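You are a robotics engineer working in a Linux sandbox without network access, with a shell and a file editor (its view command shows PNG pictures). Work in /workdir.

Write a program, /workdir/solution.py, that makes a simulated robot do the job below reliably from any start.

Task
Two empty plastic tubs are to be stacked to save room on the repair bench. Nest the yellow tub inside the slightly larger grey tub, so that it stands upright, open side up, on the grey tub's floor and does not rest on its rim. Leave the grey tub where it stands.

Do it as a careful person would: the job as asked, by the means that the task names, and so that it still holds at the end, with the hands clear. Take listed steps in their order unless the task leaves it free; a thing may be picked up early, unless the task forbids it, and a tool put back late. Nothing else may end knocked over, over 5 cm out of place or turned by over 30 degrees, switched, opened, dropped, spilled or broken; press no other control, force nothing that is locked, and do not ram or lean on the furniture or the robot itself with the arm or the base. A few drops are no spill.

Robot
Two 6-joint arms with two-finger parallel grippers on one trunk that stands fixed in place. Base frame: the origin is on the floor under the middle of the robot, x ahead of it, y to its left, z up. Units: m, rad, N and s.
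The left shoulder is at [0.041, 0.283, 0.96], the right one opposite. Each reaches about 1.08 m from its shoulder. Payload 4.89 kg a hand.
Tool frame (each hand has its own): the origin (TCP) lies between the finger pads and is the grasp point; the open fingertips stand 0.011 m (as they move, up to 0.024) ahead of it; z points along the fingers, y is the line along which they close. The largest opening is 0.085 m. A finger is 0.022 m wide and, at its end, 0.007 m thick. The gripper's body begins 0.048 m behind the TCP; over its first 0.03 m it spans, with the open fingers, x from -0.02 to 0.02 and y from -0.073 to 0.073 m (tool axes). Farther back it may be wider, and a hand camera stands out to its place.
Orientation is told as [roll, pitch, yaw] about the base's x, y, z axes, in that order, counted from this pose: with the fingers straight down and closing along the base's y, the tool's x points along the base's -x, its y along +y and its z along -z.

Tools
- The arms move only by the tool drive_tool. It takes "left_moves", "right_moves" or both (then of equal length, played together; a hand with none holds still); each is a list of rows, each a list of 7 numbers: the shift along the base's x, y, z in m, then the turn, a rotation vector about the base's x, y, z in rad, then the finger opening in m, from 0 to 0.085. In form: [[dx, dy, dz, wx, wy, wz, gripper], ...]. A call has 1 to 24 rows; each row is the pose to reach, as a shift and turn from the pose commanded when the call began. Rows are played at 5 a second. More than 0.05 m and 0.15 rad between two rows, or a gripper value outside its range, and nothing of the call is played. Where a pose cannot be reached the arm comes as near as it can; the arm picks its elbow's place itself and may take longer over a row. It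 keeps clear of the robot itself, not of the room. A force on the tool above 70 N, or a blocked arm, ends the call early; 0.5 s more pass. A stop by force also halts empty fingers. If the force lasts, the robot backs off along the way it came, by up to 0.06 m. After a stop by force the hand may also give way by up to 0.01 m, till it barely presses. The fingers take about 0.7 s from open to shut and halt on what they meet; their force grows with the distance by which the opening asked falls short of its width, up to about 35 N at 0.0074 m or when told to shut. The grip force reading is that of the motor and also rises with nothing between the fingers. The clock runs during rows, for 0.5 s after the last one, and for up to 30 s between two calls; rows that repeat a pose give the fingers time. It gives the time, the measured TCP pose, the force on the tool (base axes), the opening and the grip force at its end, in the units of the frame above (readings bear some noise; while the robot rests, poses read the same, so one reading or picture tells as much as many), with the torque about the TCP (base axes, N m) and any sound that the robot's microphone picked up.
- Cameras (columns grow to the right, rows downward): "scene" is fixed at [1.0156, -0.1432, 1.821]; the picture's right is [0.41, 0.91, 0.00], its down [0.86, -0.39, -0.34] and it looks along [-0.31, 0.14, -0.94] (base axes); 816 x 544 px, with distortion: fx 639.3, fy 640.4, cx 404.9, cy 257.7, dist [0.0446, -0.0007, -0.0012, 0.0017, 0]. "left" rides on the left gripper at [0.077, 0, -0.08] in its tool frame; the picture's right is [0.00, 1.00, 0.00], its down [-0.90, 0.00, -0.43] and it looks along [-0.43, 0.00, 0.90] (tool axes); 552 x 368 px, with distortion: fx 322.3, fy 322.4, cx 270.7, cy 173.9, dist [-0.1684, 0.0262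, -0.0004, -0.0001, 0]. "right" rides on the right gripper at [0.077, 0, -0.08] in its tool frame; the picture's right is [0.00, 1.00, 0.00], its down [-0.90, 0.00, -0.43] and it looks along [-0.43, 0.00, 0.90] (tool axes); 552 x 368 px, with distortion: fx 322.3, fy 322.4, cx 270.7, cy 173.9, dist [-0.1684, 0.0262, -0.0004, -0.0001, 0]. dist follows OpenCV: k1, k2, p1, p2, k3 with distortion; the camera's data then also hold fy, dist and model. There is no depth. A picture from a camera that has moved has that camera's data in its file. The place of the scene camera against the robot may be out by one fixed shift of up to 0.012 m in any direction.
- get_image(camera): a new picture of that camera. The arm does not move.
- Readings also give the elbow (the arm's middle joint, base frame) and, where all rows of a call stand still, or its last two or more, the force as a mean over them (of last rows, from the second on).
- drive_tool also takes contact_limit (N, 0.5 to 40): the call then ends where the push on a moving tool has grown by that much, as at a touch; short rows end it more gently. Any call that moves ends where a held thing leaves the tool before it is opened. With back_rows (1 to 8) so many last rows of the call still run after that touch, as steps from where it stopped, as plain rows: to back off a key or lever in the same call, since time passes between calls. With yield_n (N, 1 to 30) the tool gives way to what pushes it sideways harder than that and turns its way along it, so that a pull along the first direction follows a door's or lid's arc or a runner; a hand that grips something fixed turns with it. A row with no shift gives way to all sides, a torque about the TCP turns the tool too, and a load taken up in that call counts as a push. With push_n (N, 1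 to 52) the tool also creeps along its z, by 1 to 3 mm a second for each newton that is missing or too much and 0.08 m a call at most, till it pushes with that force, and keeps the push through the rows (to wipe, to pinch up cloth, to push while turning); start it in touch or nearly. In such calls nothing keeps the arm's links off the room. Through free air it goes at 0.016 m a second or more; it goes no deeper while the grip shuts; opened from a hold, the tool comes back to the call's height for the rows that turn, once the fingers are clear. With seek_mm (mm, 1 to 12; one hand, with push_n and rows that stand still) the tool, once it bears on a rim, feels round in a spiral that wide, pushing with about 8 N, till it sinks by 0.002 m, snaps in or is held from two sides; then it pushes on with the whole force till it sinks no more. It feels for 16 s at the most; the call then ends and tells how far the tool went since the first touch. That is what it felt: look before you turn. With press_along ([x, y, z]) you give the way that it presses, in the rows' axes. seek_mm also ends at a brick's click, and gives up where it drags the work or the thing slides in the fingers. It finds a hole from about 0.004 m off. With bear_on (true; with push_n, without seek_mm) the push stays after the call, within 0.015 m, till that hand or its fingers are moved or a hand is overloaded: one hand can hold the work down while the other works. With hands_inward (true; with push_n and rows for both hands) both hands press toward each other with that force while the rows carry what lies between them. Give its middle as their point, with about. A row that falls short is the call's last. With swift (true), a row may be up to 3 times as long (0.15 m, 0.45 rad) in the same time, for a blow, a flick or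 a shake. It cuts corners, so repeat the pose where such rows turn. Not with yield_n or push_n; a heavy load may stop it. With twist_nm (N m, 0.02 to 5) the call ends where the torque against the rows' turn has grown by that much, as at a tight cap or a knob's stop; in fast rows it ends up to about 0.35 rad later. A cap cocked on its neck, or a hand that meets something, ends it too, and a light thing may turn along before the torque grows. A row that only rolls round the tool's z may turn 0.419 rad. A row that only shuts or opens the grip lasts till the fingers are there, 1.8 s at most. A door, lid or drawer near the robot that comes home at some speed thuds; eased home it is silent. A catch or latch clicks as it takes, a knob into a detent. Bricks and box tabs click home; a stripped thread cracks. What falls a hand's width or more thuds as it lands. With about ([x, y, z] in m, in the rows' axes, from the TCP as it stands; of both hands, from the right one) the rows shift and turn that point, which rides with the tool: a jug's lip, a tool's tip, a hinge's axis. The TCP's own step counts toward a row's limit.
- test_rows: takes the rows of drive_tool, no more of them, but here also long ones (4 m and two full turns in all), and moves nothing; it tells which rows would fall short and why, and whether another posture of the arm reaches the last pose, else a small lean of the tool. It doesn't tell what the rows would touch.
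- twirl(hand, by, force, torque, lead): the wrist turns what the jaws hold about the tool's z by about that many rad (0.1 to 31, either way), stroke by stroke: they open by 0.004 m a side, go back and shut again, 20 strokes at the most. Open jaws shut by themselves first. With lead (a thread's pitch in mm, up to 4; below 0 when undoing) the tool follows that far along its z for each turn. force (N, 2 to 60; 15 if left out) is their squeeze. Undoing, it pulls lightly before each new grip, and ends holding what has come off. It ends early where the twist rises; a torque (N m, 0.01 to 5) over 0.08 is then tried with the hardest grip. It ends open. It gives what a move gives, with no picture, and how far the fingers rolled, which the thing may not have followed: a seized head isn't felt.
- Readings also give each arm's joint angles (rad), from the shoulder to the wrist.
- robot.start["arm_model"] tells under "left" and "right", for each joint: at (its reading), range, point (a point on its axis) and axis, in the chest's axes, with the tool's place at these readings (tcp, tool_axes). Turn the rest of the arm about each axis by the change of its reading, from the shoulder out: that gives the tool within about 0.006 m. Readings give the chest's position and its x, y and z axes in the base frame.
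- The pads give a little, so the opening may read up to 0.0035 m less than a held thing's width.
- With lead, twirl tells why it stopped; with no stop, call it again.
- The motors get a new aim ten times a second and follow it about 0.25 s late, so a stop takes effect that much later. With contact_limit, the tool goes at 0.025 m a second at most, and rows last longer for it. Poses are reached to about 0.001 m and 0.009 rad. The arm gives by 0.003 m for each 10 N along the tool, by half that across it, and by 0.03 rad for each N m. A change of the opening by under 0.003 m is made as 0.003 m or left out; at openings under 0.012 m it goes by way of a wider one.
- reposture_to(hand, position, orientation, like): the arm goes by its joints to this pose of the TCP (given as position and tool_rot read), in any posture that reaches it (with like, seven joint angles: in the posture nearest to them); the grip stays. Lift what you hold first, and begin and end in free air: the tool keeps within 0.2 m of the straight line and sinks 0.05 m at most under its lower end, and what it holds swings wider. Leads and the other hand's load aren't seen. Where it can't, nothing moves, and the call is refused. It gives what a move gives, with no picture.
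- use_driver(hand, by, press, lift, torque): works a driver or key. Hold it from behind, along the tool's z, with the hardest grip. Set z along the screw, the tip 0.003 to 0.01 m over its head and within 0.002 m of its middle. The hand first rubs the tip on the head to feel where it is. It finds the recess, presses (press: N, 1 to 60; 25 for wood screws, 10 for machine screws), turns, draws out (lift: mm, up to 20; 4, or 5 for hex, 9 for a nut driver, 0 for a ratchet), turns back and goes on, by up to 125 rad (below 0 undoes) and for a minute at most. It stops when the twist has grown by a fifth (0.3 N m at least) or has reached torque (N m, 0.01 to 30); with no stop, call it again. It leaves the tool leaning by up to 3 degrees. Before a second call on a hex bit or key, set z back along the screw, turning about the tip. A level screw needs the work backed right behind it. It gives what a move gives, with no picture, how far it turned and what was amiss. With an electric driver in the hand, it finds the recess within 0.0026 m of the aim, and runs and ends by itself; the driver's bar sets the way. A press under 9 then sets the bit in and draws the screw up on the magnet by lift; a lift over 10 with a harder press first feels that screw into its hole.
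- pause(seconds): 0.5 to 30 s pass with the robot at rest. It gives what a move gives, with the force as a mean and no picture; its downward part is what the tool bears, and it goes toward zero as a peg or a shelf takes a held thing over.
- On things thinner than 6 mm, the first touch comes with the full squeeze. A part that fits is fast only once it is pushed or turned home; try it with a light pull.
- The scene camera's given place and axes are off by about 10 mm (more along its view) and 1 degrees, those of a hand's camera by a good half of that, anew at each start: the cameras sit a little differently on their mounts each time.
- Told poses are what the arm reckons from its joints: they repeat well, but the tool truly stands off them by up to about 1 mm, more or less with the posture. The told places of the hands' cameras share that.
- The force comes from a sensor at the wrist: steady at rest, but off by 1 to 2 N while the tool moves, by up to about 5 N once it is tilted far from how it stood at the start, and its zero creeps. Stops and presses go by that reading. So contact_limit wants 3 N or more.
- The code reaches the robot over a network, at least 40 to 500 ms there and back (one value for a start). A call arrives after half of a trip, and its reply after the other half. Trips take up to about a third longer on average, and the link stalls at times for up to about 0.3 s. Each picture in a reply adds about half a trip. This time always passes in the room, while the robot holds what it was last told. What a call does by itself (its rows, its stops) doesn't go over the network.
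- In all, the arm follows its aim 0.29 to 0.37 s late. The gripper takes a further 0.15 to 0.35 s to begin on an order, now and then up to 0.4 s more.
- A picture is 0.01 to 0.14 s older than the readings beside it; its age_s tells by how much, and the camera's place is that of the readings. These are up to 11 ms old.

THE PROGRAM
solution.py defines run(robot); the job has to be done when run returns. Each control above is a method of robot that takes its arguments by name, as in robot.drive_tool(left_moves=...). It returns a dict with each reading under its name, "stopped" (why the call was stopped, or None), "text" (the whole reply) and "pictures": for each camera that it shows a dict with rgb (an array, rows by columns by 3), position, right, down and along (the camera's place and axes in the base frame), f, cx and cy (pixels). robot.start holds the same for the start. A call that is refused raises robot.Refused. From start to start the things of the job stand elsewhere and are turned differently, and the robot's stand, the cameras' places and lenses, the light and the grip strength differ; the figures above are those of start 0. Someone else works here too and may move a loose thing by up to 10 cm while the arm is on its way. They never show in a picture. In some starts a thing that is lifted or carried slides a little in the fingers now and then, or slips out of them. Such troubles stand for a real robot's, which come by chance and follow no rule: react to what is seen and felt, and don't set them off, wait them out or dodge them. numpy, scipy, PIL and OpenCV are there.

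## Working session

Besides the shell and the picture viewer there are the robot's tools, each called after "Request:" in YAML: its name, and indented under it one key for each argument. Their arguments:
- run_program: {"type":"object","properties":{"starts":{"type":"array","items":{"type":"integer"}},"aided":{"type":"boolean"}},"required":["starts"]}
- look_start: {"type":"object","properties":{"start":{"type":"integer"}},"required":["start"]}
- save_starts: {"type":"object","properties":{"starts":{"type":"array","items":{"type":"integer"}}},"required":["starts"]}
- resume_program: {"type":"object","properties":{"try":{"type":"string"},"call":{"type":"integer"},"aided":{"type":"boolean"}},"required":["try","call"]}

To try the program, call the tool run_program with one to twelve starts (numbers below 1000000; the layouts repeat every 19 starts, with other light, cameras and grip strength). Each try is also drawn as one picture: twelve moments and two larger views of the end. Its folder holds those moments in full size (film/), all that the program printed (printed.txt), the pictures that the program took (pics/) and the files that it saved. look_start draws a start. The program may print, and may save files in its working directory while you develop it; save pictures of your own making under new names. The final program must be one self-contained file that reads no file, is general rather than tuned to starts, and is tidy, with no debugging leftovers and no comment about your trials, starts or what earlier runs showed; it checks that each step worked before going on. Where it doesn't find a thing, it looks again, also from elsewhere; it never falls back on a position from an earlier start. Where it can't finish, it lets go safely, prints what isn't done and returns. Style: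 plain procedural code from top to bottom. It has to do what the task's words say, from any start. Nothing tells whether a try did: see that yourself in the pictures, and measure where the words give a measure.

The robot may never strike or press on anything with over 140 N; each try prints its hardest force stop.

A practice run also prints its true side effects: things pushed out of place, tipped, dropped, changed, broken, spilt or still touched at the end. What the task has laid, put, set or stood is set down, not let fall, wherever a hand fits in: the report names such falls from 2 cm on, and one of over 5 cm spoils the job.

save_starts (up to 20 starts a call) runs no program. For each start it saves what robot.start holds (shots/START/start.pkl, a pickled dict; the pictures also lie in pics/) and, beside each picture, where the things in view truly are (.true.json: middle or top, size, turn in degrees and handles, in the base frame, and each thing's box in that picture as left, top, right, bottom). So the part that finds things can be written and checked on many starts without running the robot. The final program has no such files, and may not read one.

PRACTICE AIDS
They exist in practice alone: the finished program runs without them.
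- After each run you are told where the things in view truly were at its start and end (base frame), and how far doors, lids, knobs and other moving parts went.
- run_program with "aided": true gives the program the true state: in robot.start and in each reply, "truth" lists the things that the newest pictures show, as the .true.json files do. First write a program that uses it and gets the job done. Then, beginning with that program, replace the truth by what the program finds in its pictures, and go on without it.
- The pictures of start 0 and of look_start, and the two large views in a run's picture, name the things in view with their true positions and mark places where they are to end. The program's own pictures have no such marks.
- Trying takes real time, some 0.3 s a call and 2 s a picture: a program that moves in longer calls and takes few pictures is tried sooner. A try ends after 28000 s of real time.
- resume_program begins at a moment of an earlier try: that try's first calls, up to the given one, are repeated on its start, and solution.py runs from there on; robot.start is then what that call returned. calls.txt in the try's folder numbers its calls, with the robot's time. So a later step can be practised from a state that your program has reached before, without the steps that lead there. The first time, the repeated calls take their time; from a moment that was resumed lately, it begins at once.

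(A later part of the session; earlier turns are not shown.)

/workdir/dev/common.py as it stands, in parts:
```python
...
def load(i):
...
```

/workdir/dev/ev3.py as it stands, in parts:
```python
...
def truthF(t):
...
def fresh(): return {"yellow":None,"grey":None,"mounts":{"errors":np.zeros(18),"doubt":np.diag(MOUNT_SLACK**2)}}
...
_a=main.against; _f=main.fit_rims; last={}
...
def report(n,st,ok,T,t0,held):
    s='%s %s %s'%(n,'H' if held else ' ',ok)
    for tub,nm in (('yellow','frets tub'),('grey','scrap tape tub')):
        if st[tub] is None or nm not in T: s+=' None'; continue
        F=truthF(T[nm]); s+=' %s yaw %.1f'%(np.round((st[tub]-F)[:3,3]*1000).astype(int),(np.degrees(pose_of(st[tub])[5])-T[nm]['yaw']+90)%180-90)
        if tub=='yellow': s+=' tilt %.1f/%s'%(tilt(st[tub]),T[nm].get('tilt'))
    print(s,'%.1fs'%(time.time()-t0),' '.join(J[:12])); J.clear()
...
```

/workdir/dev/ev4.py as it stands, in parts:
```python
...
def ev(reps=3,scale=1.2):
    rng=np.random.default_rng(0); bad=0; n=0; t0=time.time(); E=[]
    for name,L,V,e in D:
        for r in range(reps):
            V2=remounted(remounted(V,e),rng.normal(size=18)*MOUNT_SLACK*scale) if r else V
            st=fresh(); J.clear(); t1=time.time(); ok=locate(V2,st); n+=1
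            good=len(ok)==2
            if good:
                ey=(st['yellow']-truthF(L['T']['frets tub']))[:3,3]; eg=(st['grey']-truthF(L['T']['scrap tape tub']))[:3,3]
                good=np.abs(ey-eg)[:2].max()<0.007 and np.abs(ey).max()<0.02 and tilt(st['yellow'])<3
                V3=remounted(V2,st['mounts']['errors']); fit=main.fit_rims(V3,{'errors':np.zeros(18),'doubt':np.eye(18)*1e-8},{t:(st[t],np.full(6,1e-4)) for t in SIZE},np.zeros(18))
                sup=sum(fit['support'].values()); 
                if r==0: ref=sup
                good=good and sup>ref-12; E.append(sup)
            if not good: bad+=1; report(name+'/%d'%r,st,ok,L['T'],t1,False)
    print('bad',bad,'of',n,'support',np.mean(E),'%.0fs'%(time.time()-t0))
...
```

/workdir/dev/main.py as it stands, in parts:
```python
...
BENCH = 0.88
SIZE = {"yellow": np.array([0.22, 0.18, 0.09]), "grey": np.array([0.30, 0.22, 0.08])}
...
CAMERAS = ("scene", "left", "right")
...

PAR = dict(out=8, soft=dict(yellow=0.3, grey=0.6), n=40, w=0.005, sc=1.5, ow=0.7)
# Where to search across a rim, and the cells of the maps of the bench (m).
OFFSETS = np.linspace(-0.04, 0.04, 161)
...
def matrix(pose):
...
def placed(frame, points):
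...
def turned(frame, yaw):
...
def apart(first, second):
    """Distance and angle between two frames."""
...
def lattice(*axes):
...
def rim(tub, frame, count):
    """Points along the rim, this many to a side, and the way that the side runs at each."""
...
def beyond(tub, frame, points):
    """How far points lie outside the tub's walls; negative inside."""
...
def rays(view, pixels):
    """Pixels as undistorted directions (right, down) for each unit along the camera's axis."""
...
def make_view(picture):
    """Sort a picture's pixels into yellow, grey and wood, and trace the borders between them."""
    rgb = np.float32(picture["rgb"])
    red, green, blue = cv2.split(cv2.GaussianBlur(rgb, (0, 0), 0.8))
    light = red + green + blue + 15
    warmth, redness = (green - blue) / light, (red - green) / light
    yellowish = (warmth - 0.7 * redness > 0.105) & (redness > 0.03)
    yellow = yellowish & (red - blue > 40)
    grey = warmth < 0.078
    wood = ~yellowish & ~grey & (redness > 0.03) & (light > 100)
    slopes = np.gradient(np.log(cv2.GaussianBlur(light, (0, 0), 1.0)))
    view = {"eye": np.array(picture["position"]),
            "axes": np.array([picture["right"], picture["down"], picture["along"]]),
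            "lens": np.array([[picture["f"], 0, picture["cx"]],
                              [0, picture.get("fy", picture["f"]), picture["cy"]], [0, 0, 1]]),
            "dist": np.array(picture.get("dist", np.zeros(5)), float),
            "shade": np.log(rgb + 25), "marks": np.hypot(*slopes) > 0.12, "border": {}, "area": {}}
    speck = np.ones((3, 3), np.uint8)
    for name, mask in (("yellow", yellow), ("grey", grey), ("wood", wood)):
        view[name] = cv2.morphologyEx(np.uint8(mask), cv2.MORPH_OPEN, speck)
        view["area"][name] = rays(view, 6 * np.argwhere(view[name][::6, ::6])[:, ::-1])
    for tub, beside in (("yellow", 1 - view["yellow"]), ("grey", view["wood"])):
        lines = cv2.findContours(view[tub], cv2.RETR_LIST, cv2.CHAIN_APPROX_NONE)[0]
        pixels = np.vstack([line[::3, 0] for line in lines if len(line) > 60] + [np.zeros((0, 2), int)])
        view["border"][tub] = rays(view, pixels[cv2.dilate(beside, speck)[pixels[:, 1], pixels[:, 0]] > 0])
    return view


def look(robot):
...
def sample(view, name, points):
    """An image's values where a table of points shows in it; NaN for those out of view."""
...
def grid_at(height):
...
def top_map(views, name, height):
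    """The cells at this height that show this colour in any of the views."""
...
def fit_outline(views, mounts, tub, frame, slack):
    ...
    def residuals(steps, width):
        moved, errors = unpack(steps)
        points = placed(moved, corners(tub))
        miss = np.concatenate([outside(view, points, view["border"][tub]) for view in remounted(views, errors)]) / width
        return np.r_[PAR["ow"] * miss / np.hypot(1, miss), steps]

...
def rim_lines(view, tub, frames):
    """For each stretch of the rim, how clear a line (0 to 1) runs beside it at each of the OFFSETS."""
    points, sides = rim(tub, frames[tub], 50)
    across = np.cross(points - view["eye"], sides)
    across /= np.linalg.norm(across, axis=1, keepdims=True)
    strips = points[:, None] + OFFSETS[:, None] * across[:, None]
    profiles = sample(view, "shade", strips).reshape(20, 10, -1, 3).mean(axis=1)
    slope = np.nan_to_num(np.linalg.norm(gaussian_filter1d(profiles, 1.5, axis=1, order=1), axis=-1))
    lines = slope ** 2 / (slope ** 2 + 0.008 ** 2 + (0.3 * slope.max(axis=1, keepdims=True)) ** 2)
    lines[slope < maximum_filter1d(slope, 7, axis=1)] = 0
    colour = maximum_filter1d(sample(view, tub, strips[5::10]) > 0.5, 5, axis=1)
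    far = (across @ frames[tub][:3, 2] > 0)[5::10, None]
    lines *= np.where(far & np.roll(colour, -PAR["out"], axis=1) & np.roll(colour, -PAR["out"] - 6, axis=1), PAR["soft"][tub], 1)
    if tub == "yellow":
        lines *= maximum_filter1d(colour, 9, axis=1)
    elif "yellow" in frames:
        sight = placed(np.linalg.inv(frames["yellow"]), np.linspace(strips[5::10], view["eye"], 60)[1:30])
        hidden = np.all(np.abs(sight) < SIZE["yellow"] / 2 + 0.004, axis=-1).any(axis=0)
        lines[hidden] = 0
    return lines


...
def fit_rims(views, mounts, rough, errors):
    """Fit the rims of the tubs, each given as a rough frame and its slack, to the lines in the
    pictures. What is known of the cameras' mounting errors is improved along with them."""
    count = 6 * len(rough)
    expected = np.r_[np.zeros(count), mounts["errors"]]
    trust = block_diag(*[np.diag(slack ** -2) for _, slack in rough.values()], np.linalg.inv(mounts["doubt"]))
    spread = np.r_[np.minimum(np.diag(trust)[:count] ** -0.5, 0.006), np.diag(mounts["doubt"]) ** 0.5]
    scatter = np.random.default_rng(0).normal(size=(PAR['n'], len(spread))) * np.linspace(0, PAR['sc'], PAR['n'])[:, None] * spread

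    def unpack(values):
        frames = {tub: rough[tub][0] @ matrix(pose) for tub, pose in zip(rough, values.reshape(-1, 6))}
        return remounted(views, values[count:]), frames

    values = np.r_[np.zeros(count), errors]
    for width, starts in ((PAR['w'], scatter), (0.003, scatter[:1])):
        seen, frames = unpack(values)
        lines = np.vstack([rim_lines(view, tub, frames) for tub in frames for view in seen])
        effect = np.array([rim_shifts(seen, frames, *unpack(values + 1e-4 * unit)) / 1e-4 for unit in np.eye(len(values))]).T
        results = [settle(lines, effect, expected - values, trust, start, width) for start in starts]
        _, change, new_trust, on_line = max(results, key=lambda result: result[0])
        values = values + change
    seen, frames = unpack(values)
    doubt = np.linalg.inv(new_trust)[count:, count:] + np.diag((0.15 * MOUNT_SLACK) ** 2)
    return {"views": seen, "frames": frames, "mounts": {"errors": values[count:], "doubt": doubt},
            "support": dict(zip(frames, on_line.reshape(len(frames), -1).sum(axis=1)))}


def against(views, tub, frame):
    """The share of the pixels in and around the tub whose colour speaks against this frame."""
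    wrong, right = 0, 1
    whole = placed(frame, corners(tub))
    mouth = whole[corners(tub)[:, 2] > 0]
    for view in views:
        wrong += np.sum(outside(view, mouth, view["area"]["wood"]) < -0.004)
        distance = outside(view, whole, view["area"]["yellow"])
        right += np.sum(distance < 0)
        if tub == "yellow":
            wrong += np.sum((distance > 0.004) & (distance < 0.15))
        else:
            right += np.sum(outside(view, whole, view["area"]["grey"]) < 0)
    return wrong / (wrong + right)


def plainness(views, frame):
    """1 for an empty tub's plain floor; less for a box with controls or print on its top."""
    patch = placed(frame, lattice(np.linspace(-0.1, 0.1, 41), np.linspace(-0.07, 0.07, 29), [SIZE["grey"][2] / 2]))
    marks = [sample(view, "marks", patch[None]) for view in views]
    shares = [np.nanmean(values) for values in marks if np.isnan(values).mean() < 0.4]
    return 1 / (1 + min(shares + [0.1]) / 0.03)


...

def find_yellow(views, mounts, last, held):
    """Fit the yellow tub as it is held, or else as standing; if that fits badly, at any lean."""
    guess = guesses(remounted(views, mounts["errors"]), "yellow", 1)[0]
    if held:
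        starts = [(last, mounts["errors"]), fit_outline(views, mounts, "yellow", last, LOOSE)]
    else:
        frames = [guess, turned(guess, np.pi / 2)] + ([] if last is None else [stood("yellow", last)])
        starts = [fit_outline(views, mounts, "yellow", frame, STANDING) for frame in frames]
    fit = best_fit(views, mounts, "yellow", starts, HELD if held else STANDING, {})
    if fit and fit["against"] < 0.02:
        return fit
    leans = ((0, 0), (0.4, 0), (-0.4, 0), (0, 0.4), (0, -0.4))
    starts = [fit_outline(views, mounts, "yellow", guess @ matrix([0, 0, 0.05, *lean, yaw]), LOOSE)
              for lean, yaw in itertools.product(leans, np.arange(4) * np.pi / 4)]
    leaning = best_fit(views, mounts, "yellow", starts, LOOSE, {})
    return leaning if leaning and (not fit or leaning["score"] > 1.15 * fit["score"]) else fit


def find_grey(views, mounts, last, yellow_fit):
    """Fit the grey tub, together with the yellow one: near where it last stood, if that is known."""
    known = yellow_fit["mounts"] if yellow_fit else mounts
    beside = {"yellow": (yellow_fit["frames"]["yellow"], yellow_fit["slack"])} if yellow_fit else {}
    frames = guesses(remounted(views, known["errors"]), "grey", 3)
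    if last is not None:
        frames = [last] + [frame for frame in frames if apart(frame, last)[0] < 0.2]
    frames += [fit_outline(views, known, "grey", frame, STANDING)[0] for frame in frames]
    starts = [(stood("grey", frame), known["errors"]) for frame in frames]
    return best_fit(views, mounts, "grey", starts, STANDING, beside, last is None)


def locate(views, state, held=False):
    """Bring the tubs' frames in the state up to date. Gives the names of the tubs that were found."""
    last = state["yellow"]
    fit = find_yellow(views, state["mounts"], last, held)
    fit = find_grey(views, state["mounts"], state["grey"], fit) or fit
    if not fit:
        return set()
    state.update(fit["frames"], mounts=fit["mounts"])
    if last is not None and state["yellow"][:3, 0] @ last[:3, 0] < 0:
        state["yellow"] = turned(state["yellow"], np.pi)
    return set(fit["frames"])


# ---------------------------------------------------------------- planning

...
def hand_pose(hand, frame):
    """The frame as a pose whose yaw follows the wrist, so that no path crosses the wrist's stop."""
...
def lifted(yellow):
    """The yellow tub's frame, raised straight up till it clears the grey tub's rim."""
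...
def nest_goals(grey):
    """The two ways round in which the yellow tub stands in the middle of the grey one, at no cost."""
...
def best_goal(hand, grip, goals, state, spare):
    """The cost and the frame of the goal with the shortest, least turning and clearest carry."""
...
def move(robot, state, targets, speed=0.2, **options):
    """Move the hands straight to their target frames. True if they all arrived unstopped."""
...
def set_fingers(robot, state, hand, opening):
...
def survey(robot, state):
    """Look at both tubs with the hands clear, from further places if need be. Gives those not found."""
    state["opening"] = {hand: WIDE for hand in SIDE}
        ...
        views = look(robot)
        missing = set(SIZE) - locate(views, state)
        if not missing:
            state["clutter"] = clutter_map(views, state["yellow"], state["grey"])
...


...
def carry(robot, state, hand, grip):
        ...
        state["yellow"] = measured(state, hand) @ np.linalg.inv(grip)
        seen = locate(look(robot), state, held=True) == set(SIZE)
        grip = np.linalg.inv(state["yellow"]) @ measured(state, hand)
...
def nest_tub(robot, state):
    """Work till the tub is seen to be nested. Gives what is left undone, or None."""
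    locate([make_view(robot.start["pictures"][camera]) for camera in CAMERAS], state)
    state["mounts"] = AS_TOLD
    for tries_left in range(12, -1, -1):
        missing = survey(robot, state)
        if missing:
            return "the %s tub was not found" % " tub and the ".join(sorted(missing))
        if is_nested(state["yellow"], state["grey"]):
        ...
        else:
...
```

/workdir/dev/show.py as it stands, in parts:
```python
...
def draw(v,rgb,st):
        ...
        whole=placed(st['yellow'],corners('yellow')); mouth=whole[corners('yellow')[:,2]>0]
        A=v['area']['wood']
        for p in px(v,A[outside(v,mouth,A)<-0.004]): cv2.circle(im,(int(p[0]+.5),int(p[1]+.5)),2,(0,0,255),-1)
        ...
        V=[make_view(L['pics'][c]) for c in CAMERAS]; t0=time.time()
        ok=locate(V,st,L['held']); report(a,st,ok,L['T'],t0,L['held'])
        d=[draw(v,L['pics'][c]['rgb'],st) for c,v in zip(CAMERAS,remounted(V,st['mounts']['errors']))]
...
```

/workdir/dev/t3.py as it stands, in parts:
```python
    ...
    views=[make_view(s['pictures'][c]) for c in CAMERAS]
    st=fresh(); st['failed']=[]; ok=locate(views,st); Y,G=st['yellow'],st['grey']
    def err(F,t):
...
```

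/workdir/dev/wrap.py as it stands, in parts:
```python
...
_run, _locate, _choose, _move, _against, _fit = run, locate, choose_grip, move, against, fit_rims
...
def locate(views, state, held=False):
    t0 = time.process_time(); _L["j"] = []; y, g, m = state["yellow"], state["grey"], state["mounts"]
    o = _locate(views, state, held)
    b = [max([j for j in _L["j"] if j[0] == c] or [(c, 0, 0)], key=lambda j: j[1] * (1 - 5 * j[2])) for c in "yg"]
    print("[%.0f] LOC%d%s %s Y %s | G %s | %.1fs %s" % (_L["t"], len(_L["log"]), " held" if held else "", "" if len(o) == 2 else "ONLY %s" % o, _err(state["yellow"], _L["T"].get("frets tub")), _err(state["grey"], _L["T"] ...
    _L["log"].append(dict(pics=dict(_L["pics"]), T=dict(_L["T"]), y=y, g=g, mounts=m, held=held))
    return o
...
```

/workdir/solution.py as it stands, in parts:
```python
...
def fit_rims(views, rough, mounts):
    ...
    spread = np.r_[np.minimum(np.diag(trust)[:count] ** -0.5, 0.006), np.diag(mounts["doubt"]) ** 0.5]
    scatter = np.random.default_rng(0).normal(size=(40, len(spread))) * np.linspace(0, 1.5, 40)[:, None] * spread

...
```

```bash
cd /workdir/dev && python - <<'E'
s=open('main.py').read()
a=s.index('    yellowish = '); b=s.index('    for tub, beside in (("yellow", 1 - view')
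s=s[:a]+'''    yellowness = warmth - 0.7 * redness
    wood = (yellowness < 0.09) & (warmth > 0.078) & (redness > 0.03)
    masks = {"yellow": (yellowness > 0.105) & (redness > 0.03) & (red - blue > 40), "grey": warmth < 0.078,
             "wood": wood & (light > 100), "lit wood": wood & (light > 220)}
    view = {"eye": np.array(picture["position"]),
            "axes": np.array([picture["right"], picture["down"], picture["along"]]),
            "lens": np.array([[picture["f"], 0, picture["cx"]],
                              [0, picture.get("fy", picture["f"]), picture["cy"]], [0, 0, 1]]),
            "dist": np.array(picture.get("dist", np.zeros(5)), float),
            "shade": np.log(rgb + 25), "border": {}, "area": {}}
    speck = np.ones((3, 3), np.uint8)
    for name, mask in masks.items():
        view[name] = cv2.morphologyEx(np.uint8(mask), cv2.MORPH_OPEN, speck)
        view["area"][name] = rays(view, 6 * np.argwhere(view[name][::6, ::6])[:, ::-1])
    slope = np.hypot(*np.gradient(np.log(cv2.GaussianBlur(light, (0, 0), 1.0))))
    view["marks"] = (slope > 0.12) & (cv2.dilate(view["yellow"], speck, iterations=6) == 0)
'''+s[b:]
s=s.replace('view["area"]["wood"]) < -0.004','view["area"]["lit wood"]) < -0.004')
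open('main.py','w').write(s)
E
sed -i "s/v\['area'\]\['wood'\]/v['area']['lit wood']/" show.py
cat > t8.py <<'E'
from ev3 import *
import glob
C=[]
_p=main.plainness
def pl(v,F):
    o=_p(v,F); f=last['f']; C.append((F,f['support']['grey'],_a(v,'grey',F),o)); return o
main.plainness=pl
for f in sorted(glob.glob('/workdir/runs/%s/log.pkl'%sys.argv[1])):
    LL=pickle.load(open(f,'rb'))
    for k in (0,1,len(LL)-1):
        L=LL[k]; V=[make_view(L['pics'][c]) for c in CAMERAS]; st=fresh(); C.clear(); locate(V,st)
        G=truthF(L['T']['scrap tape tub']); tr=[c for c in C if apart(c[0],G)[0]<0.03]; fa=[c for c in C if apart(c[0],G)[0]>0.03 and c[1]>=14 and c[2]<0.09]
        sc=lambda c:c[1]*(1-5*c[2])*c[3]
        fm=lambda c:'%d/%.3f/%.2f=%.0f'%(*c[1:],sc(c))
        print(f.split('/')[-2],k,'true',fm(max(tr,key=sc)) if tr else None,'false',[ (fm(c),*c[0][:2,3].round(2).tolist()) for c in sorted(fa,key=sc)[::-1][:2]])
E
OMP_NUM_THREADS=1 python t8.py '005*' | cut -c1-220
```

```text
Traceback (most recent call last):
  File "/workdir/dev/t8.py", line 11, in <module>
    L=LL[k]; V=[make_view(L['pics'][c]) for c in CAMERAS]; st=fresh(); C.clear(); locate(V,st)
                                                                                  ~~~~~~^^^^^^
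  File "/workdir/dev/main.py", line 407, in locate
    fit = find_grey(views, state["mounts"], state["grey"], fit) or fit
          ~~~~~~~~~^^^^^^^^^^^^^^^^^^^^^^^^^^^^^^^^^^^^^^^^^^^^
  File "/workdir/dev/main.py", line 400, in find_grey
    return best_fit(views, mounts, "grey", starts, STANDING, beside, last is None)
  File "/workdir/dev/main.py", line 367, in best_fit
    fit["score"] *= plainness(fit["views"], fit["frames"][tub])
                    ~~~~~~~~~^^^^^^^^^^^^^^^^^^^^^^^^^^^^^^^^^^
  File "/workdir/dev/t8.py", line 6, in pl
    o=_p(v,F); f=last['f']; C.append((F,f['support']['grey'],_a(v,'grey',F),o)); return o
                                                             ^^
NameError: name '_a' is not defined. Did you mean: '_p'?
```

```bash
cd /workdir/dev && sed -i 's/^C=\[\]/C=[]; from ev3 import _a/' t8.py && OMP_NUM_THREADS=1 python t8.py '005*' | cut -c1-220
```

```text
005_start0 0 true 28/0.000/1.00=28 false []
005_start0 1 true 53/0.000/1.00=53 false [('22/0.002/0.23=5', 0.87, 0.61), ('14/0.005/0.23=3', 0.87, 0.64)]
005_start0 9 true 51/0.000/1.00=51 false [('24/0.071/0.23=4', 0.87, 0.6), ('14/0.062/0.23=2', 0.86, 0.64)]
005_start1 0 true 32/0.000/1.00=32 false []
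005_start1 1 true 56/0.000/1.00=56 false [('23/0.017/0.23=5', 0.87, 0.64), ('23/0.020/0.23=5', 0.87, 0.64)]
005_start1 6 true 58/0.000/1.00=58 false [('19/0.000/0.23=4', 0.87, 0.66), ('18/0.000/0.23=4', 0.87, 0.66)]
005_start11 0 true 32/0.000/1.00=32 false [('19/0.000/1.00=19', 0.46, -0.28)]
005_start11 1 true 60/0.000/1.00=60 false [('30/0.000/0.23=7', 0.86, 0.6), ('29/0.000/0.23=7', 0.87, 0.6)]
005_start11 13 true 50/0.000/1.00=50 false [('17/0.000/0.23=4', 0.86, 0.58)]
005_start13 0 true 26/0.000/1.00=26 false []
005_start13 1 true 52/0.000/1.00=52 false [('22/0.008/0.23=5', 0.87, 0.6), ('21/0.003/0.23=5', 0.87, 0.6)]
005_start13 9 true 48/0.000/1.00=48 false [('20/0.002/1.00=20', 0.45, 0.02), ('16/0.000/1.00=16', 0.46, 0.05)]
005_start18 0 true 32/0.000/1.00=32 false [('16/0.004/0.75=12', 0.58, -0.12)]
005_start18 1 true 53/0.000/1.00=53 false [('27/0.001/0.24=7', 0.87, 0.7), ('27/0.001/0.24=6', 0.87, 0.7)]
005_start18 5 true 50/0.000/1.00=50 false [('23/0.000/0.58=13', 0.55, -0.12), ('18/0.000/0.23=4', 0.87, 0.71)]
005_start2 0 true 26/0.000/1.00=26 false []
005_start2 1 true 57/0.000/1.00=57 false [('26/0.000/0.23=6', 0.88, 0.64), ('23/0.005/0.23=5', 0.88, 0.64)]
005_start2 10 true 44/0.000/1.00=44 false [('17/0.000/1.00=17', 0.45, -0.32)]
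005_start3 0 true 33/0.000/1.00=33 false [('15/0.004/0.25=4', 0.43, -0.32), ('14/0.004/0.27=4', 0.42, -0.33)]
005_start3 1 true 56/0.000/1.00=56 false [('16/0.000/1.00=16', 0.47, 0.27), ('15/0.000/1.00=15', 0.47, 0.27)]
005_start3 9 true 55/0.002/1.00=54 false [('24/0.041/1.00=19', 0.49, -0.31), ('14/0.005/0.89=12', 0.45, -0.32)]
005_start4 0 true 23/0.001/1.00=23 false [('23/0.016/0.23=5', 0.87, 0.62), ('23/0.021/0.23=5', 0.87, 0.62)]
005_start4 1 true 52/0.000/1.00=52 false [('34/0.033/0.23=7', 0.88, 0.65), ('33/0.029/0.23=7', 0.88, 0.65)]
005_start4 9 true 51/0.009/1.00=49 false [('27/0.014/0.23=6', 0.87, 0.6), ('27/0.017/0.23=6', 0.86, 0.6)]
005_start6 0 true 44/0.000/1.00=44 false [('14/0.000/0.80=11', 0.52, -0.11)]
005_start6 1 true 57/0.000/1.00=57 false [('16/0.017/0.23=3', 0.88, 0.69), ('16/0.024/0.23=3', 0.88, 0.7)]
005_start6 5 true 53/0.000/1.00=53 false []
005_start7 0 true 32/0.000/1.00=32 false [('22/0.000/0.23=5', 0.87, 0.63), ('22/0.000/0.23=5', 0.87, 0.63)]
005_start7 1 true 59/0.000/1.00=59 false [('21/0.075/1.00=13', 0.66, 0.35), ('36/0.028/0.23=7', 0.87, 0.65)]
005_start7 14 true 55/0.001/1.00=55 false [('24/0.000/0.23=6', 0.87, 0.63), ('24/0.000/0.23=6', 0.87, 0.63)]
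005_start8 0 true 33/0.001/1.00=33 false [('21/0.000/0.83=17', 0.46, 0.11), ('17/0.000/1.00=17', 0.46, -0.08)]
005_start8 1 true 58/0.001/1.00=58 false [('14/0.000/0.23=3', 0.93, 0.71)]
005_start8 5 true 55/0.000/1.00=55 false [('22/0.001/1.00=22', 0.53, 0.1), ('21/0.004/1.00=21', 0.53, 0.02)]
005_start9 0 true 31/0.000/1.00=31 false [('17/0.000/0.55=9', 0.45, -0.36), ('17/0.030/0.45=6', 0.47, -0.38)]
005_start9 1 true 58/0.000/1.00=58 false [('24/0.001/1.00=24', 0.52, -0.23), ('23/0.001/1.00=23', 0.52, -0.23)]
005_start9 7 true 55/0.000/1.00=55 false [('20/0.001/0.99=20', 0.52, -0.01), ('16/0.001/1.00=16', 0.52, 0.05)]
```

```bash
cd /workdir/dev && python - <<'E'
s=open('main.py').read()
a=s.index('def plainness'); b=s.index('def find_yellow')
s=s[:a]+'''def likeness(views, frame):
    """Near 1 for a plain grey tub with bench around it; less for a box with controls or for the floor."""
    patch = placed(frame, lattice(np.linspace(-0.1, 0.1, 41), np.linspace(-0.07, 0.07, 29), [SIZE["grey"][2] / 2]))
    marks = [sample(view, "marks", patch[None]) for view in views]
    marked = min([np.nanmean(values) for values in marks if np.isnan(values).mean() < 0.4] + [0.1])
    ring = np.abs(beyond("grey", frame, grid_at(BENCH)) - 0.025) < 0.015
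    return top_map(views, "wood", BENCH)[ring].sum() / max(ring.sum(), 1) / (1 + marked / 0.03)


def best_fit(views, mounts, tub, starts, slack, beside):
    """Fit the tub from each start, along with any tub beside it; give the fit best borne out, or None."""
    fits = []
    for frame, errors in starts:
        fit = fit_rims(views, mounts, {**beside, tub: (frame, slack)}, errors)
        fit["slack"], fit["against"] = slack, against(fit["views"], tub, fit["frames"][tub])
        if fit["support"][tub] >= 14 and fit["against"] < 0.09:
            fit["score"] = fit["support"][tub] * (1 - 5 * fit["against"])
            if tub == "grey":
                fit["score"] *= likeness(fit["views"], fit["frames"][tub])
            fits.append(fit)
    return max(fits, key=lambda fit: fit["score"], default=None)


'''+s[b:]
s=s.replace('STANDING, beside, last is None)','STANDING, beside)')
a=s.index('def locate'); b=s.index('# ---------------------------------------------------------------- planning')
s=s[:a]+'''def locate(views, state, held=False):
    """Bring the tubs' frames in the state up to date. Gives a score for each tub that was found."""
    last = state["yellow"]
    fits = {"yellow": find_yellow(views, state["mounts"], last, held)}
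    fits["grey"] = find_grey(views, state["mounts"], state["grey"], fits["yellow"])
    fit = fits["grey"] or fits["yellow"]
    if fit:
        state.update(fit["frames"], mounts=fit["mounts"])
    if last is not None and state["yellow"][:3, 0] @ last[:3, 0] < 0:
        state["yellow"] = turned(state["yellow"], np.pi)
    return {tub: fit["score"] for tub, fit in fits.items() if fit}


'''+s[b:]
s=s.replace('''        missing = set(SIZE) - locate(views, state)
''','''        scores = locate(views, state)
        missing = [tub for tub in SIZE if scores.get(tub, 0) < 18]
''')
s=s.replace('seen = locate(look(robot), state, held=True) == set(SIZE)','seen = len(locate(look(robot), state, held=True)) == len(SIZE)')
s=s.replace('" tub and the ".join(sorted(missing))','" tub and the ".join(missing)')
s=s.replace("range(12, -1, -1)","range(25, -1, -1)")
s=s.replace('PAR = dict(out=8, soft=dict(yellow=0.3, grey=0.6), n=40, w=0.005, sc=1.5, ow=0.7)\n','')
s=s.replace('PAR["ow"]','0.7')
s=s.replace('''    lines *= np.where(far & np.roll(colour, -PAR["out"], axis=1) & np.roll(colour, -PAR["out"] - 6, axis=1), PAR["soft"][tub], 1)
    if tub == "yellow":
        lines *= maximum_filter1d(colour, 9, axis=1)
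    elif "yellow" in frames:
''','''    # Beyond a far rim the tub's colour ends; a line with more of it behind is less likely the rim.
    inner = far & np.roll(colour, -8, axis=1) & np.roll(colour, -14, axis=1)
    lines[inner] *= 0.3 if tub == "yellow" else 0.6
    if tub == "yellow":
        lines *= maximum_filter1d(colour, 9, axis=1)
    elif "yellow" in frames:
''')
s=s.replace("size=(PAR['n'], len(spread))) * np.linspace(0, PAR['sc'], PAR['n'])[:, None]","size=(40, len(spread))) * np.linspace(0, 1.5, 40)[:, None]").replace("PAR['w']","0.005")
s=s.replace('if fit and fit["against"] < 0.02:','if fit and fit["against"] < 0.02:')
assert 'PAR' not in s.replace('SPARE','')
open('main.py','w').write(s)
s=open('ev3.py').read()
s=s.replace("s='%s %s %s'%(n,'H' if held else ' ',ok)","s='%s %s %s'%(n,'H' if held else ' ',' '.join('%s%.0f'%(k[0].upper(),v) for k,v in ok.items()))")
open('ev3.py','w').write(s)
E
sed -i 's/plainness/likeness/g' t8.py; (OMP_NUM_THREADS=1 python t8.py '005*' | cut -c1-150 > /tmp/a.txt & OMP_NUM_THREADS=1 timeout 570 python ev3.py '005*' > /tmp/b.txt; wait); cat /tmp/a.txt; awk '{print}' /tmp/b.txt | grep -oP 'y\d+/\d\.\d+' -m 200 | wc -l; python - <<'E'
import re,numpy as np
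R=[l for l in open('/tmp/b.txt')]
print(len(R), 'not both', [l[:60] for l in R if not re.search(r'Y\d+ G\d+',l)])
print('max against', sorted([(float(re.search(r's y\d+/(\S+)',l).group(1)),l[:16]) for l in R])[-8:])
print('scores', np.percentile([[int(x) for x in re.search(r'Y(\d+) G(\d+)',l).groups()] for l in R],[0,5,50],axis=0))
E
```

```text
005_start0 0 true 28/0.000/0.82=23 false []
005_start0 1 true 53/0.000/0.87=46 false [('22/0.002/0.13=3', 0.87, 0.61), ('14/0.005/0.13=2', 0.87, 0.64)]
005_start0 9 true 51/0.000/0.85=44 false [('24/0.071/0.15=2', 0.87, 0.6), ('14/0.062/0.14=1', 0.86, 0.64)]
005_start1 0 true 32/0.000/1.00=32 false []
005_start1 1 true 56/0.000/1.00=56 false [('23/0.020/0.14=3', 0.87, 0.64), ('23/0.017/0.14=3', 0.87, 0.64)]
005_start1 6 true 58/0.000/1.00=58 false [('19/0.000/0.17=3', 0.87, 0.66), ('18/0.000/0.17=3', 0.87, 0.66)]
005_start11 0 true 32/0.000/0.83=26 false [('19/0.000/0.54=10', 0.46, -0.28)]
005_start11 1 true 60/0.000/0.88=53 false [('30/0.000/0.13=4', 0.86, 0.6), ('29/0.000/0.13=4', 0.87, 0.6)]
005_start11 13 true 50/0.000/0.87=43 false [('17/0.000/0.10=2', 0.86, 0.58)]
005_start13 0 true 26/0.000/0.68=18 false []
005_start13 1 true 52/0.000/0.91=47 false [('22/0.008/0.13=3', 0.87, 0.6), ('21/0.003/0.13=3', 0.87, 0.6)]
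005_start13 9 true 48/0.000/0.89=43 false [('20/0.002/0.55=11', 0.45, 0.02), ('16/0.000/0.57=9', 0.46, 0.05)]
005_start18 0 true 32/0.000/0.45=14 false [('16/0.004/0.22=3', 0.58, -0.12)]
005_start18 1 true 53/0.000/0.64=34 false [('27/0.001/0.17=5', 0.87, 0.7), ('27/0.001/0.17=5', 0.87, 0.7)]
005_start18 5 true 50/0.000/0.62=31 false [('23/0.000/0.23=5', 0.55, -0.12), ('18/0.000/0.16=3', 0.87, 0.71)]
005_start2 0 true 26/0.000/0.58=15 false []
005_start2 1 true 57/0.000/0.88=50 false [('26/0.000/0.12=3', 0.88, 0.64), ('23/0.005/0.12=3', 0.88, 0.64)]
005_start2 10 true 44/0.000/0.83=37 false [('17/0.000/0.51=9', 0.45, -0.32)]
005_start3 0 true 33/0.000/0.86=28 false [('15/0.004/0.11=2', 0.43, -0.32), ('14/0.004/0.10=1', 0.42, -0.33)]
005_start3 1 true 56/0.000/1.00=56 false [('16/0.000/0.56=9', 0.47, 0.27), ('15/0.000/0.56=8', 0.47, 0.27)]
005_start3 9 true 55/0.002/1.00=54 false [('24/0.041/0.59=11', 0.49, -0.31), ('14/0.005/0.49=7', 0.45, -0.32)]
005_start4 0 true 23/0.001/0.78=18 false [('23/0.016/0.18=4', 0.87, 0.62), ('23/0.021/0.18=4', 0.87, 0.62)]
005_start4 1 true 52/0.000/0.89=46 false [('34/0.033/0.18=5', 0.88, 0.65), ('33/0.029/0.18=5', 0.88, 0.65)]
005_start4 9 true 51/0.009/0.91=44 false [('27/0.014/0.18=5', 0.87, 0.6), ('27/0.017/0.18=5', 0.86, 0.6)]
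005_start6 0 true 44/0.000/0.63=28 false [('14/0.000/0.29=4', 0.52, -0.11)]
005_start6 1 true 57/0.000/0.70=40 false [('16/0.017/0.17=2', 0.88, 0.69), ('16/0.024/0.17=2', 0.88, 0.7)]
005_start6 5 true 53/0.000/0.70=37 false []
005_start7 0 true 32/0.000/0.93=30 false [('22/0.000/0.17=4', 0.87, 0.63), ('22/0.000/0.17=4', 0.87, 0.63)]
005_start7 1 true 59/0.000/1.00=59 false [('21/0.075/0.62=8', 0.66, 0.35), ('36/0.028/0.20=6', 0.87, 0.65)]
005_start7 14 true 55/0.001/1.00=55 false [('24/0.000/0.19=5', 0.87, 0.63), ('24/0.000/0.19=5', 0.87, 0.63)]
005_start8 0 true 33/0.001/0.91=30 false [('19/0.000/0.13=3', 0.46, 0.11), ('21/0.000/0.12=3', 0.46, 0.11)]
005_start8 1 true 58/0.001/0.95=55 false [('14/0.000/0.08=1', 0.93, 0.71)]
005_start8 5 true 55/0.000/0.95=52 false [('22/0.001/0.44=10', 0.53, 0.1), ('21/0.004/0.46=9', 0.53, 0.02)]
005_start9 0 true 31/0.000/0.80=25 false [('17/0.030/0.10=1', 0.47, -0.38), ('17/0.000/0.02=0', 0.45, -0.36)]
005_start9 1 true 58/0.000/0.98=57 false [('24/0.001/0.49=12', 0.52, -0.23), ('29/0.078/0.63=11', 0.83, -0.25)]
005_start9 7 true 55/0.000/0.97=54 false [('20/0.001/0.49=10', 0.52, -0.01), ('16/0.001/0.49=8', 0.52, 0.05)]
285
112 not both []
max against [(0.012, '005_start6:2   Y'), (0.013, '005_start13:0   '), (0.014, '005_start3:6   Y'), (0.014, '005_start6:4 H Y'), (0.015, '005_start1:6   Y'), (0.016, '005_start18:2   '), (0.02, '005_start0:0   Y'), (0.023, '005_start11:12 H')]
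scores [[22.   1. ]
 [30.   3. ]
 [41.5 23. ]]
```

```bash
cd /workdir/dev && cat > summ.py <<'E'
import re,sys,numpy as np
R=[l for l in open(sys.argv[1]) if re.match(r'\d+_',l)]
n=0
for l in R:
    m=re.findall(r'\[\s*(-?\d+)\s+(-?\d+)\s+(-?\d+)\] yaw (\S+)',l)
    if len(m)<2 or not re.search(r'Y\d+ G\d+',l): print('MISS',l[:200].rstrip()); continue
    y,g=np.array(m[:2],float)
    if np.abs(y[:3]).max()>9 or np.abs(g[:3]).max()>9 or np.abs(y-g)[:2].max()>6 or max(abs(y[3]),abs(g[3]))>2: print('OFF',l[:200].rstrip())
print(len(R))
E
python summ.py /tmp/b.txt; grep -P 'G[0-4] ' /tmp/b.txt | cut -c1-190
```

```text
OFF 005_start1:0   Y34 G32 [ 3 -7  2] yaw -0.6 tilt 0.0/0 [  3 -10   1] yaw -0.7 1.5s y34/0.001 y18/0.131 g32/0.000 g4/0.140 g7/0.050 g32/0.000 g19/0.750 g12/0.000
OFF 005_start2:0   Y30 G15 [11  4 -4] yaw 0.8 tilt 0.0/0 [12  4  0] yaw 0.1 1.5s y32/0.011 y16/0.135 g26/0.000 g19/0.180 g10/0.012 g26/0.000 g12/0.182 g13/0.013
112
005_start11:10 H Y31 G3 [ 0 -2  2] yaw -0.6 tilt 1.8/1 [ 3 -2  0] yaw -0.3 1.2s y31/0.000 y30/0.000 g23/0.000 g23/0.000 g23/0.000 g23/0.000
005_start18:2   Y42 G1 [ 2 -1 -1] yaw 0.5 tilt 0.0/0 [ 4 -3  0] yaw 0.1 1.4s y45/0.016 y18/0.109 y45/0.016 g15/0.000 g15/0.000 g15/0.000 g15/0.000
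005_start18:3 H Y33 G2 [ 2 -3  3] yaw -0.4 tilt 1.2/1 [ 4 -4  0] yaw 0.1 1.2s y33/0.002 y30/0.002 g17/0.000 g17/0.000 g17/0.000 g17/0.000
005_start2:2   Y49 G2 [ 7  0 -1] yaw -0.2 tilt 0.0/0 [6 0 0] yaw -0.1 1.2s y49/0.003 y15/0.144 y50/0.003 g15/0.000 g13/0.000 g14/0.000 g14/0.000
005_start2:3 H Y40 G2 [ 4 -1  1] yaw -0.3 tilt 0.4/1 [7 1 0] yaw -0.1 1.0s y41/0.003 y41/0.003 g15/0.000 g15/0.000 g15/0.000 g15/0.000
005_start6:2   Y49 G3 [1 1 0] yaw -0.2 tilt 0.0/0 [1 1 0] yaw -0.0 1.4s y52/0.012 y25/0.135 y52/0.012 g24/0.000 g23/0.000 g22/0.000 g23/0.000
005_start6:3 H Y40 G3 [0 1 1] yaw -0.5 tilt 1.2/1 [ 0 -1  0] yaw 0.3 1.2s y41/0.007 y41/0.007 g22/0.000 g23/0.000 g22/0.000 g22/0.000
```

```bash
cd /workdir/dev && python - <<'E'
s=open('main.py').read()
s=s.replace("def best_fit(views, mounts, tub, starts, slack, beside):","def best_fit(views, mounts, tub, starts, slack, beside, weigh=None):")
s=s.replace('''            if tub == "grey":
                fit["score"] *= likeness(fit["views"], fit["frames"][tub])
''','''            if weigh:
                fit["score"] *= weigh(fit["views"], fit["frames"][tub])
''')
s=s.replace("def find_grey(views, mounts, last, yellow_fit):","def find_grey(views, mounts, last, yellow_fit, hands_clear):")
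s=s.replace("apart(frame, last)[0] < 0.2]","apart(frame, last)[0] < 0.15]")
s=s.replace('STANDING, beside)','STANDING, beside, likeness if hands_clear else None)')
s=s.replace('def locate(views, state, held=False):','def locate(views, state, held=False, hands_clear=False):')
s=s.replace('state["grey"], fits["yellow"])','state["grey"], fits["yellow"], hands_clear)')
s=s.replace('scores = locate(views, state)','scores = locate(views, state, hands_clear=True)')
s=s.replace('for camera in CAMERAS], state)','for camera in CAMERAS], state, hands_clear=True)')
open('main.py','w').write(s)
s=open('wrap.py').read()
s=s.replace("def locate(views, state, held=False):","def locate(views, state, held=False, hands_clear=False):").replace("_locate(views, state, held)","_locate(views, state, held, hands_clear)").replace("held=held))","held=held, clear=hands_clear))")
s=s.replace('''"" if len(o) == 2 else "ONLY %s" % o''','''"/".join("%s%.0f" % (k[0], v) for k, v in o.items())''')
s=s.replace(''' | %.1fs %s" %''',''' | %.1fs" %''').replace(''', time.process_time() - t0, " ".join("%s%d/%.2f" % j for j in b)))''',''', time.process_time() - t0))''')
open('wrap.py','w').write(s)
s=open('ev3.py').read()
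s=s.replace("ok=locate(V,st,L['held'])","ok=locate(V,st,L['held'],L.get('clear',k<2))")
open('ev3.py','w').write(s)
s=open('show.py').read()
s=s.replace("ok=locate(V,st,L['held'])","ok=locate(V,st,L['held'],L.get('clear',False))")
open('show.py','w').write(s)
for f in ('ev4.py','t3.py','t8.py'):
    s=open(f).read()
    s=s.replace("locate(V2,st)","locate(V2,st,hands_clear=True)").replace("locate(views,st)","locate(views,st,hands_clear=True)").replace("locate(V,st)","locate(V,st,hands_clear=True)")
    open(f,'w').write(s)
E
OMP_NUM_THREADS=1 python t3.py | cut -c1-200; grep -n "drop\|slip" ../runs/005_start7/printed.txt | head
```

```text
0 [ 0.91  0.11 -0.49] [ 0.87 -0.22] Y [-2.7 -1.9 -0.5  0. ] G [-6.3 -3.5 -0.8  0. ] 1.3s left [0.11 0.   0.   1.57] inf [0.9  0.03 3.14] 0.5s
1 [0.78 0.25 2.62] [ 0.82 -0.1 ] Y [ 2.9 -6.7 -0.6  0. ] G [ 3.3 -9.5 -0.7  0. ] 1.4s left [ 0.11  0.    0.25 -1.57] 0.51  0.0s
2 [ 0.8   0.31 -1.27] [ 0.82 -0.22] Y [11.3  4.1  0.8  0. ] G [11.9  4.1  0.1  0. ] 1.3s left [0.   0.09 0.   3.14] inf [0.81 0.06 1.57] 0.6s
3 [0.91 0.08 2.46] [ 0.82 -0.31] Y [-5.4 -1.5 -0.3  0. ] G [-2.3 -3.4 -0.   0. ] 1.4s left [0.11 0.   0.   1.57] inf [ 0.84 -0.    2.36] 0.7s
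4 [ 0.92  0.28 -1.61] [ 0.86 -0.17] Y [ 5.1  0.7 -0.1  0. ] G [ 5.9  3.5 -0.5  0. ] 1.3s left [0.   0.09 0.   3.14] inf [0.78 0.12 1.57] 0.4s
5 [0.88 0.08 2.39] [ 0.82 -0.25] Y [-2.1 -2.5 -0.   0. ] G [ 1.6 -3.   0.2  0. ] 1.4s right [0.11 0.   0.44 1.57] 0.56  0.0s
6 [ 0.75  0.2  -1.5 ] [ 0.69 -0.12] Y [0.2 1.8 0.1 0. ] G [ 0.4  2.5 -0.2  0. ] 1.4s left [ 0.11  0.    0.   -1.57] 0.77  0.0s
7 [0.7  0.35 0.38] [ 0.82 -0.13] Y [1.4 2.8 0.2 0. ] G [ 1.4  1.9 -0.2  0. ] 1.4s left [-0.11  0.    0.25  1.57] 0.61  0.0s
8 [0.78 0.1  0.68] [ 0.87 -0.22] Y [ 1.2  3.1 -0.7  0. ] G [-1.   2.6 -0.4  0. ] 1.3s right [-0.11  0.    0.   -1.57] 0.54  0.0s
9 [ 0.82 -0.01  3.02] [ 0.87 -0.29] Y [-1.4  4.   0.2  0. ] G [-2.3  3.5 -0.2  0. ] 1.4s right [-0.11  0.    0.    1.57] 0.32  0.0s
10 [0.71 0.08 0.03] [ 0.68 -0.17] Y [-2.1 -3.3  0.3  0. ] G [-1.8 -3.2  0.1  0. ] 1.4s left [-0.11  0.    0.   -1.57] 0.26  0.0s
11 [0.75 0.25 3.  ] [ 0.82 -0.27] Y [ 1.3 -0.8  0.4  0. ] G [ 1.7  2.2 -0.1  0. ] 1.4s right [0.11 0.   0.44 1.57] 0.60  0.0s
12 [ 0.86  0.07 -0.63] [ 0.78 -0.22] Y [-3.5 -2.1  0.   0. ] G [-2.7 -2.   0.   0. ] 1.3s right [0.11 0.   0.44 1.57] 0.49  0.0s
13 [ 0.95  0.14 -1.48] [ 0.82 -0.28] Y [ 6.9  0.5 -1.1  0. ] G [ 1.9  1.6 -0.5  0. ] 1.3s left [ 0.    0.09  0.44 -0.  ] inf [ 0.84 -0.    1.57] 0.4s
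14 [0.79 0.07 3.05] [ 0.87 -0.16] Y [ 1.5 -9.5  0.1  0. ] G [ 1.5 -9.4 -0.3  0. ] 1.4s right [0.11 0.   0.   1.57] 0.27  0.0s
15 [ 0.89 -0.02 -1.78] [ 0.82 -0.28] Y [1.5 0.1 0.5 0. ] G [-0.8  1.8  0.1  0. ] 1.4s right [-0.11  0.    0.25  1.57] 0.67  0.0s
16 [ 0.75  0.15 -2.71] [ 0.82 -0.24] Y [ 1.1 -3.1 -0.6  0. ] G [ 0.5 -6.8 -0.1  0. ] 1.4s right [-0.11  0.    0.   -1.57] 0.53  0.0s
17 [0.72 0.08 1.17] [ 0.69 -0.22] Y [-3.2 -4.2 -0.2  0. ] G [-2.7 -4.8  0.2  0. ] 1.4s right [0.11 0.   0.   1.57] 0.70  0.0s
18 [ 0.8   0.36 -2.69] [ 0.71 -0.12] Y [1.  0.4 0.7 0. ] G [ 3.2 -1.1  0.2  0. ] 1.4s left [-0.11  0.    0.   -1.57] 0.63  0.0s
6:Looking again: the tub slipped out of the fingers.
12:Looking again: the tub slipped out of the fingers.
17:Looking again: the tub slipped out of the fingers.
22:Looking again: the tub slipped out of the fingers.
```

```bash
cd /workdir/dev && cat > drop.py <<'E'

# ======== practice: let go part-way ========
_carry = carry
_D = {"done": False}
_TAB = {(0.78,0.25):0.07,(0.88,0.08):0.11,(0.75,0.2):0.15,(0.78,0.1):0.2,(0.82,-0.01):0.05,(0.71,0.08):0.1,(0.86,0.07):0.17,(0.79,0.07):0.13,(0.89,-0.02):0.09,(0.75,0.15):0.22,(0.72,0.08):0.06,(0.8,0.36):0.12}
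def carry(robot, state, hand, grip):
    goal = best_goal(hand, grip, nest_goals(state["grey"]), state, 0.005)[1]
    if _D["done"] or goal is None:
        return _carry(robot, state, hand, grip)
    _D["done"] = True
    o = state["yellow"]; d = _TAB[min(_TAB, key=lambda k: np.hypot(*(o[:2, 3] - k)))]
    move(robot, state, {hand: lifted(o) @ grip}, speed=0.1)
    a, b = hand_pose(hand, lifted(o) @ grip), hand_pose(hand, lifted(goal) @ grip)
    f = 1 - d / apart(o, goal)[0]
    move(robot, state, {hand: matrix(a + f * (b - a))}, speed=0.12)
    set_fingers(robot, state, hand, 0.012)
    return "test drop %.2f" % d
E
cat main.py wrap.py drop.py > ../solution.py
```

```text
(no output)
```

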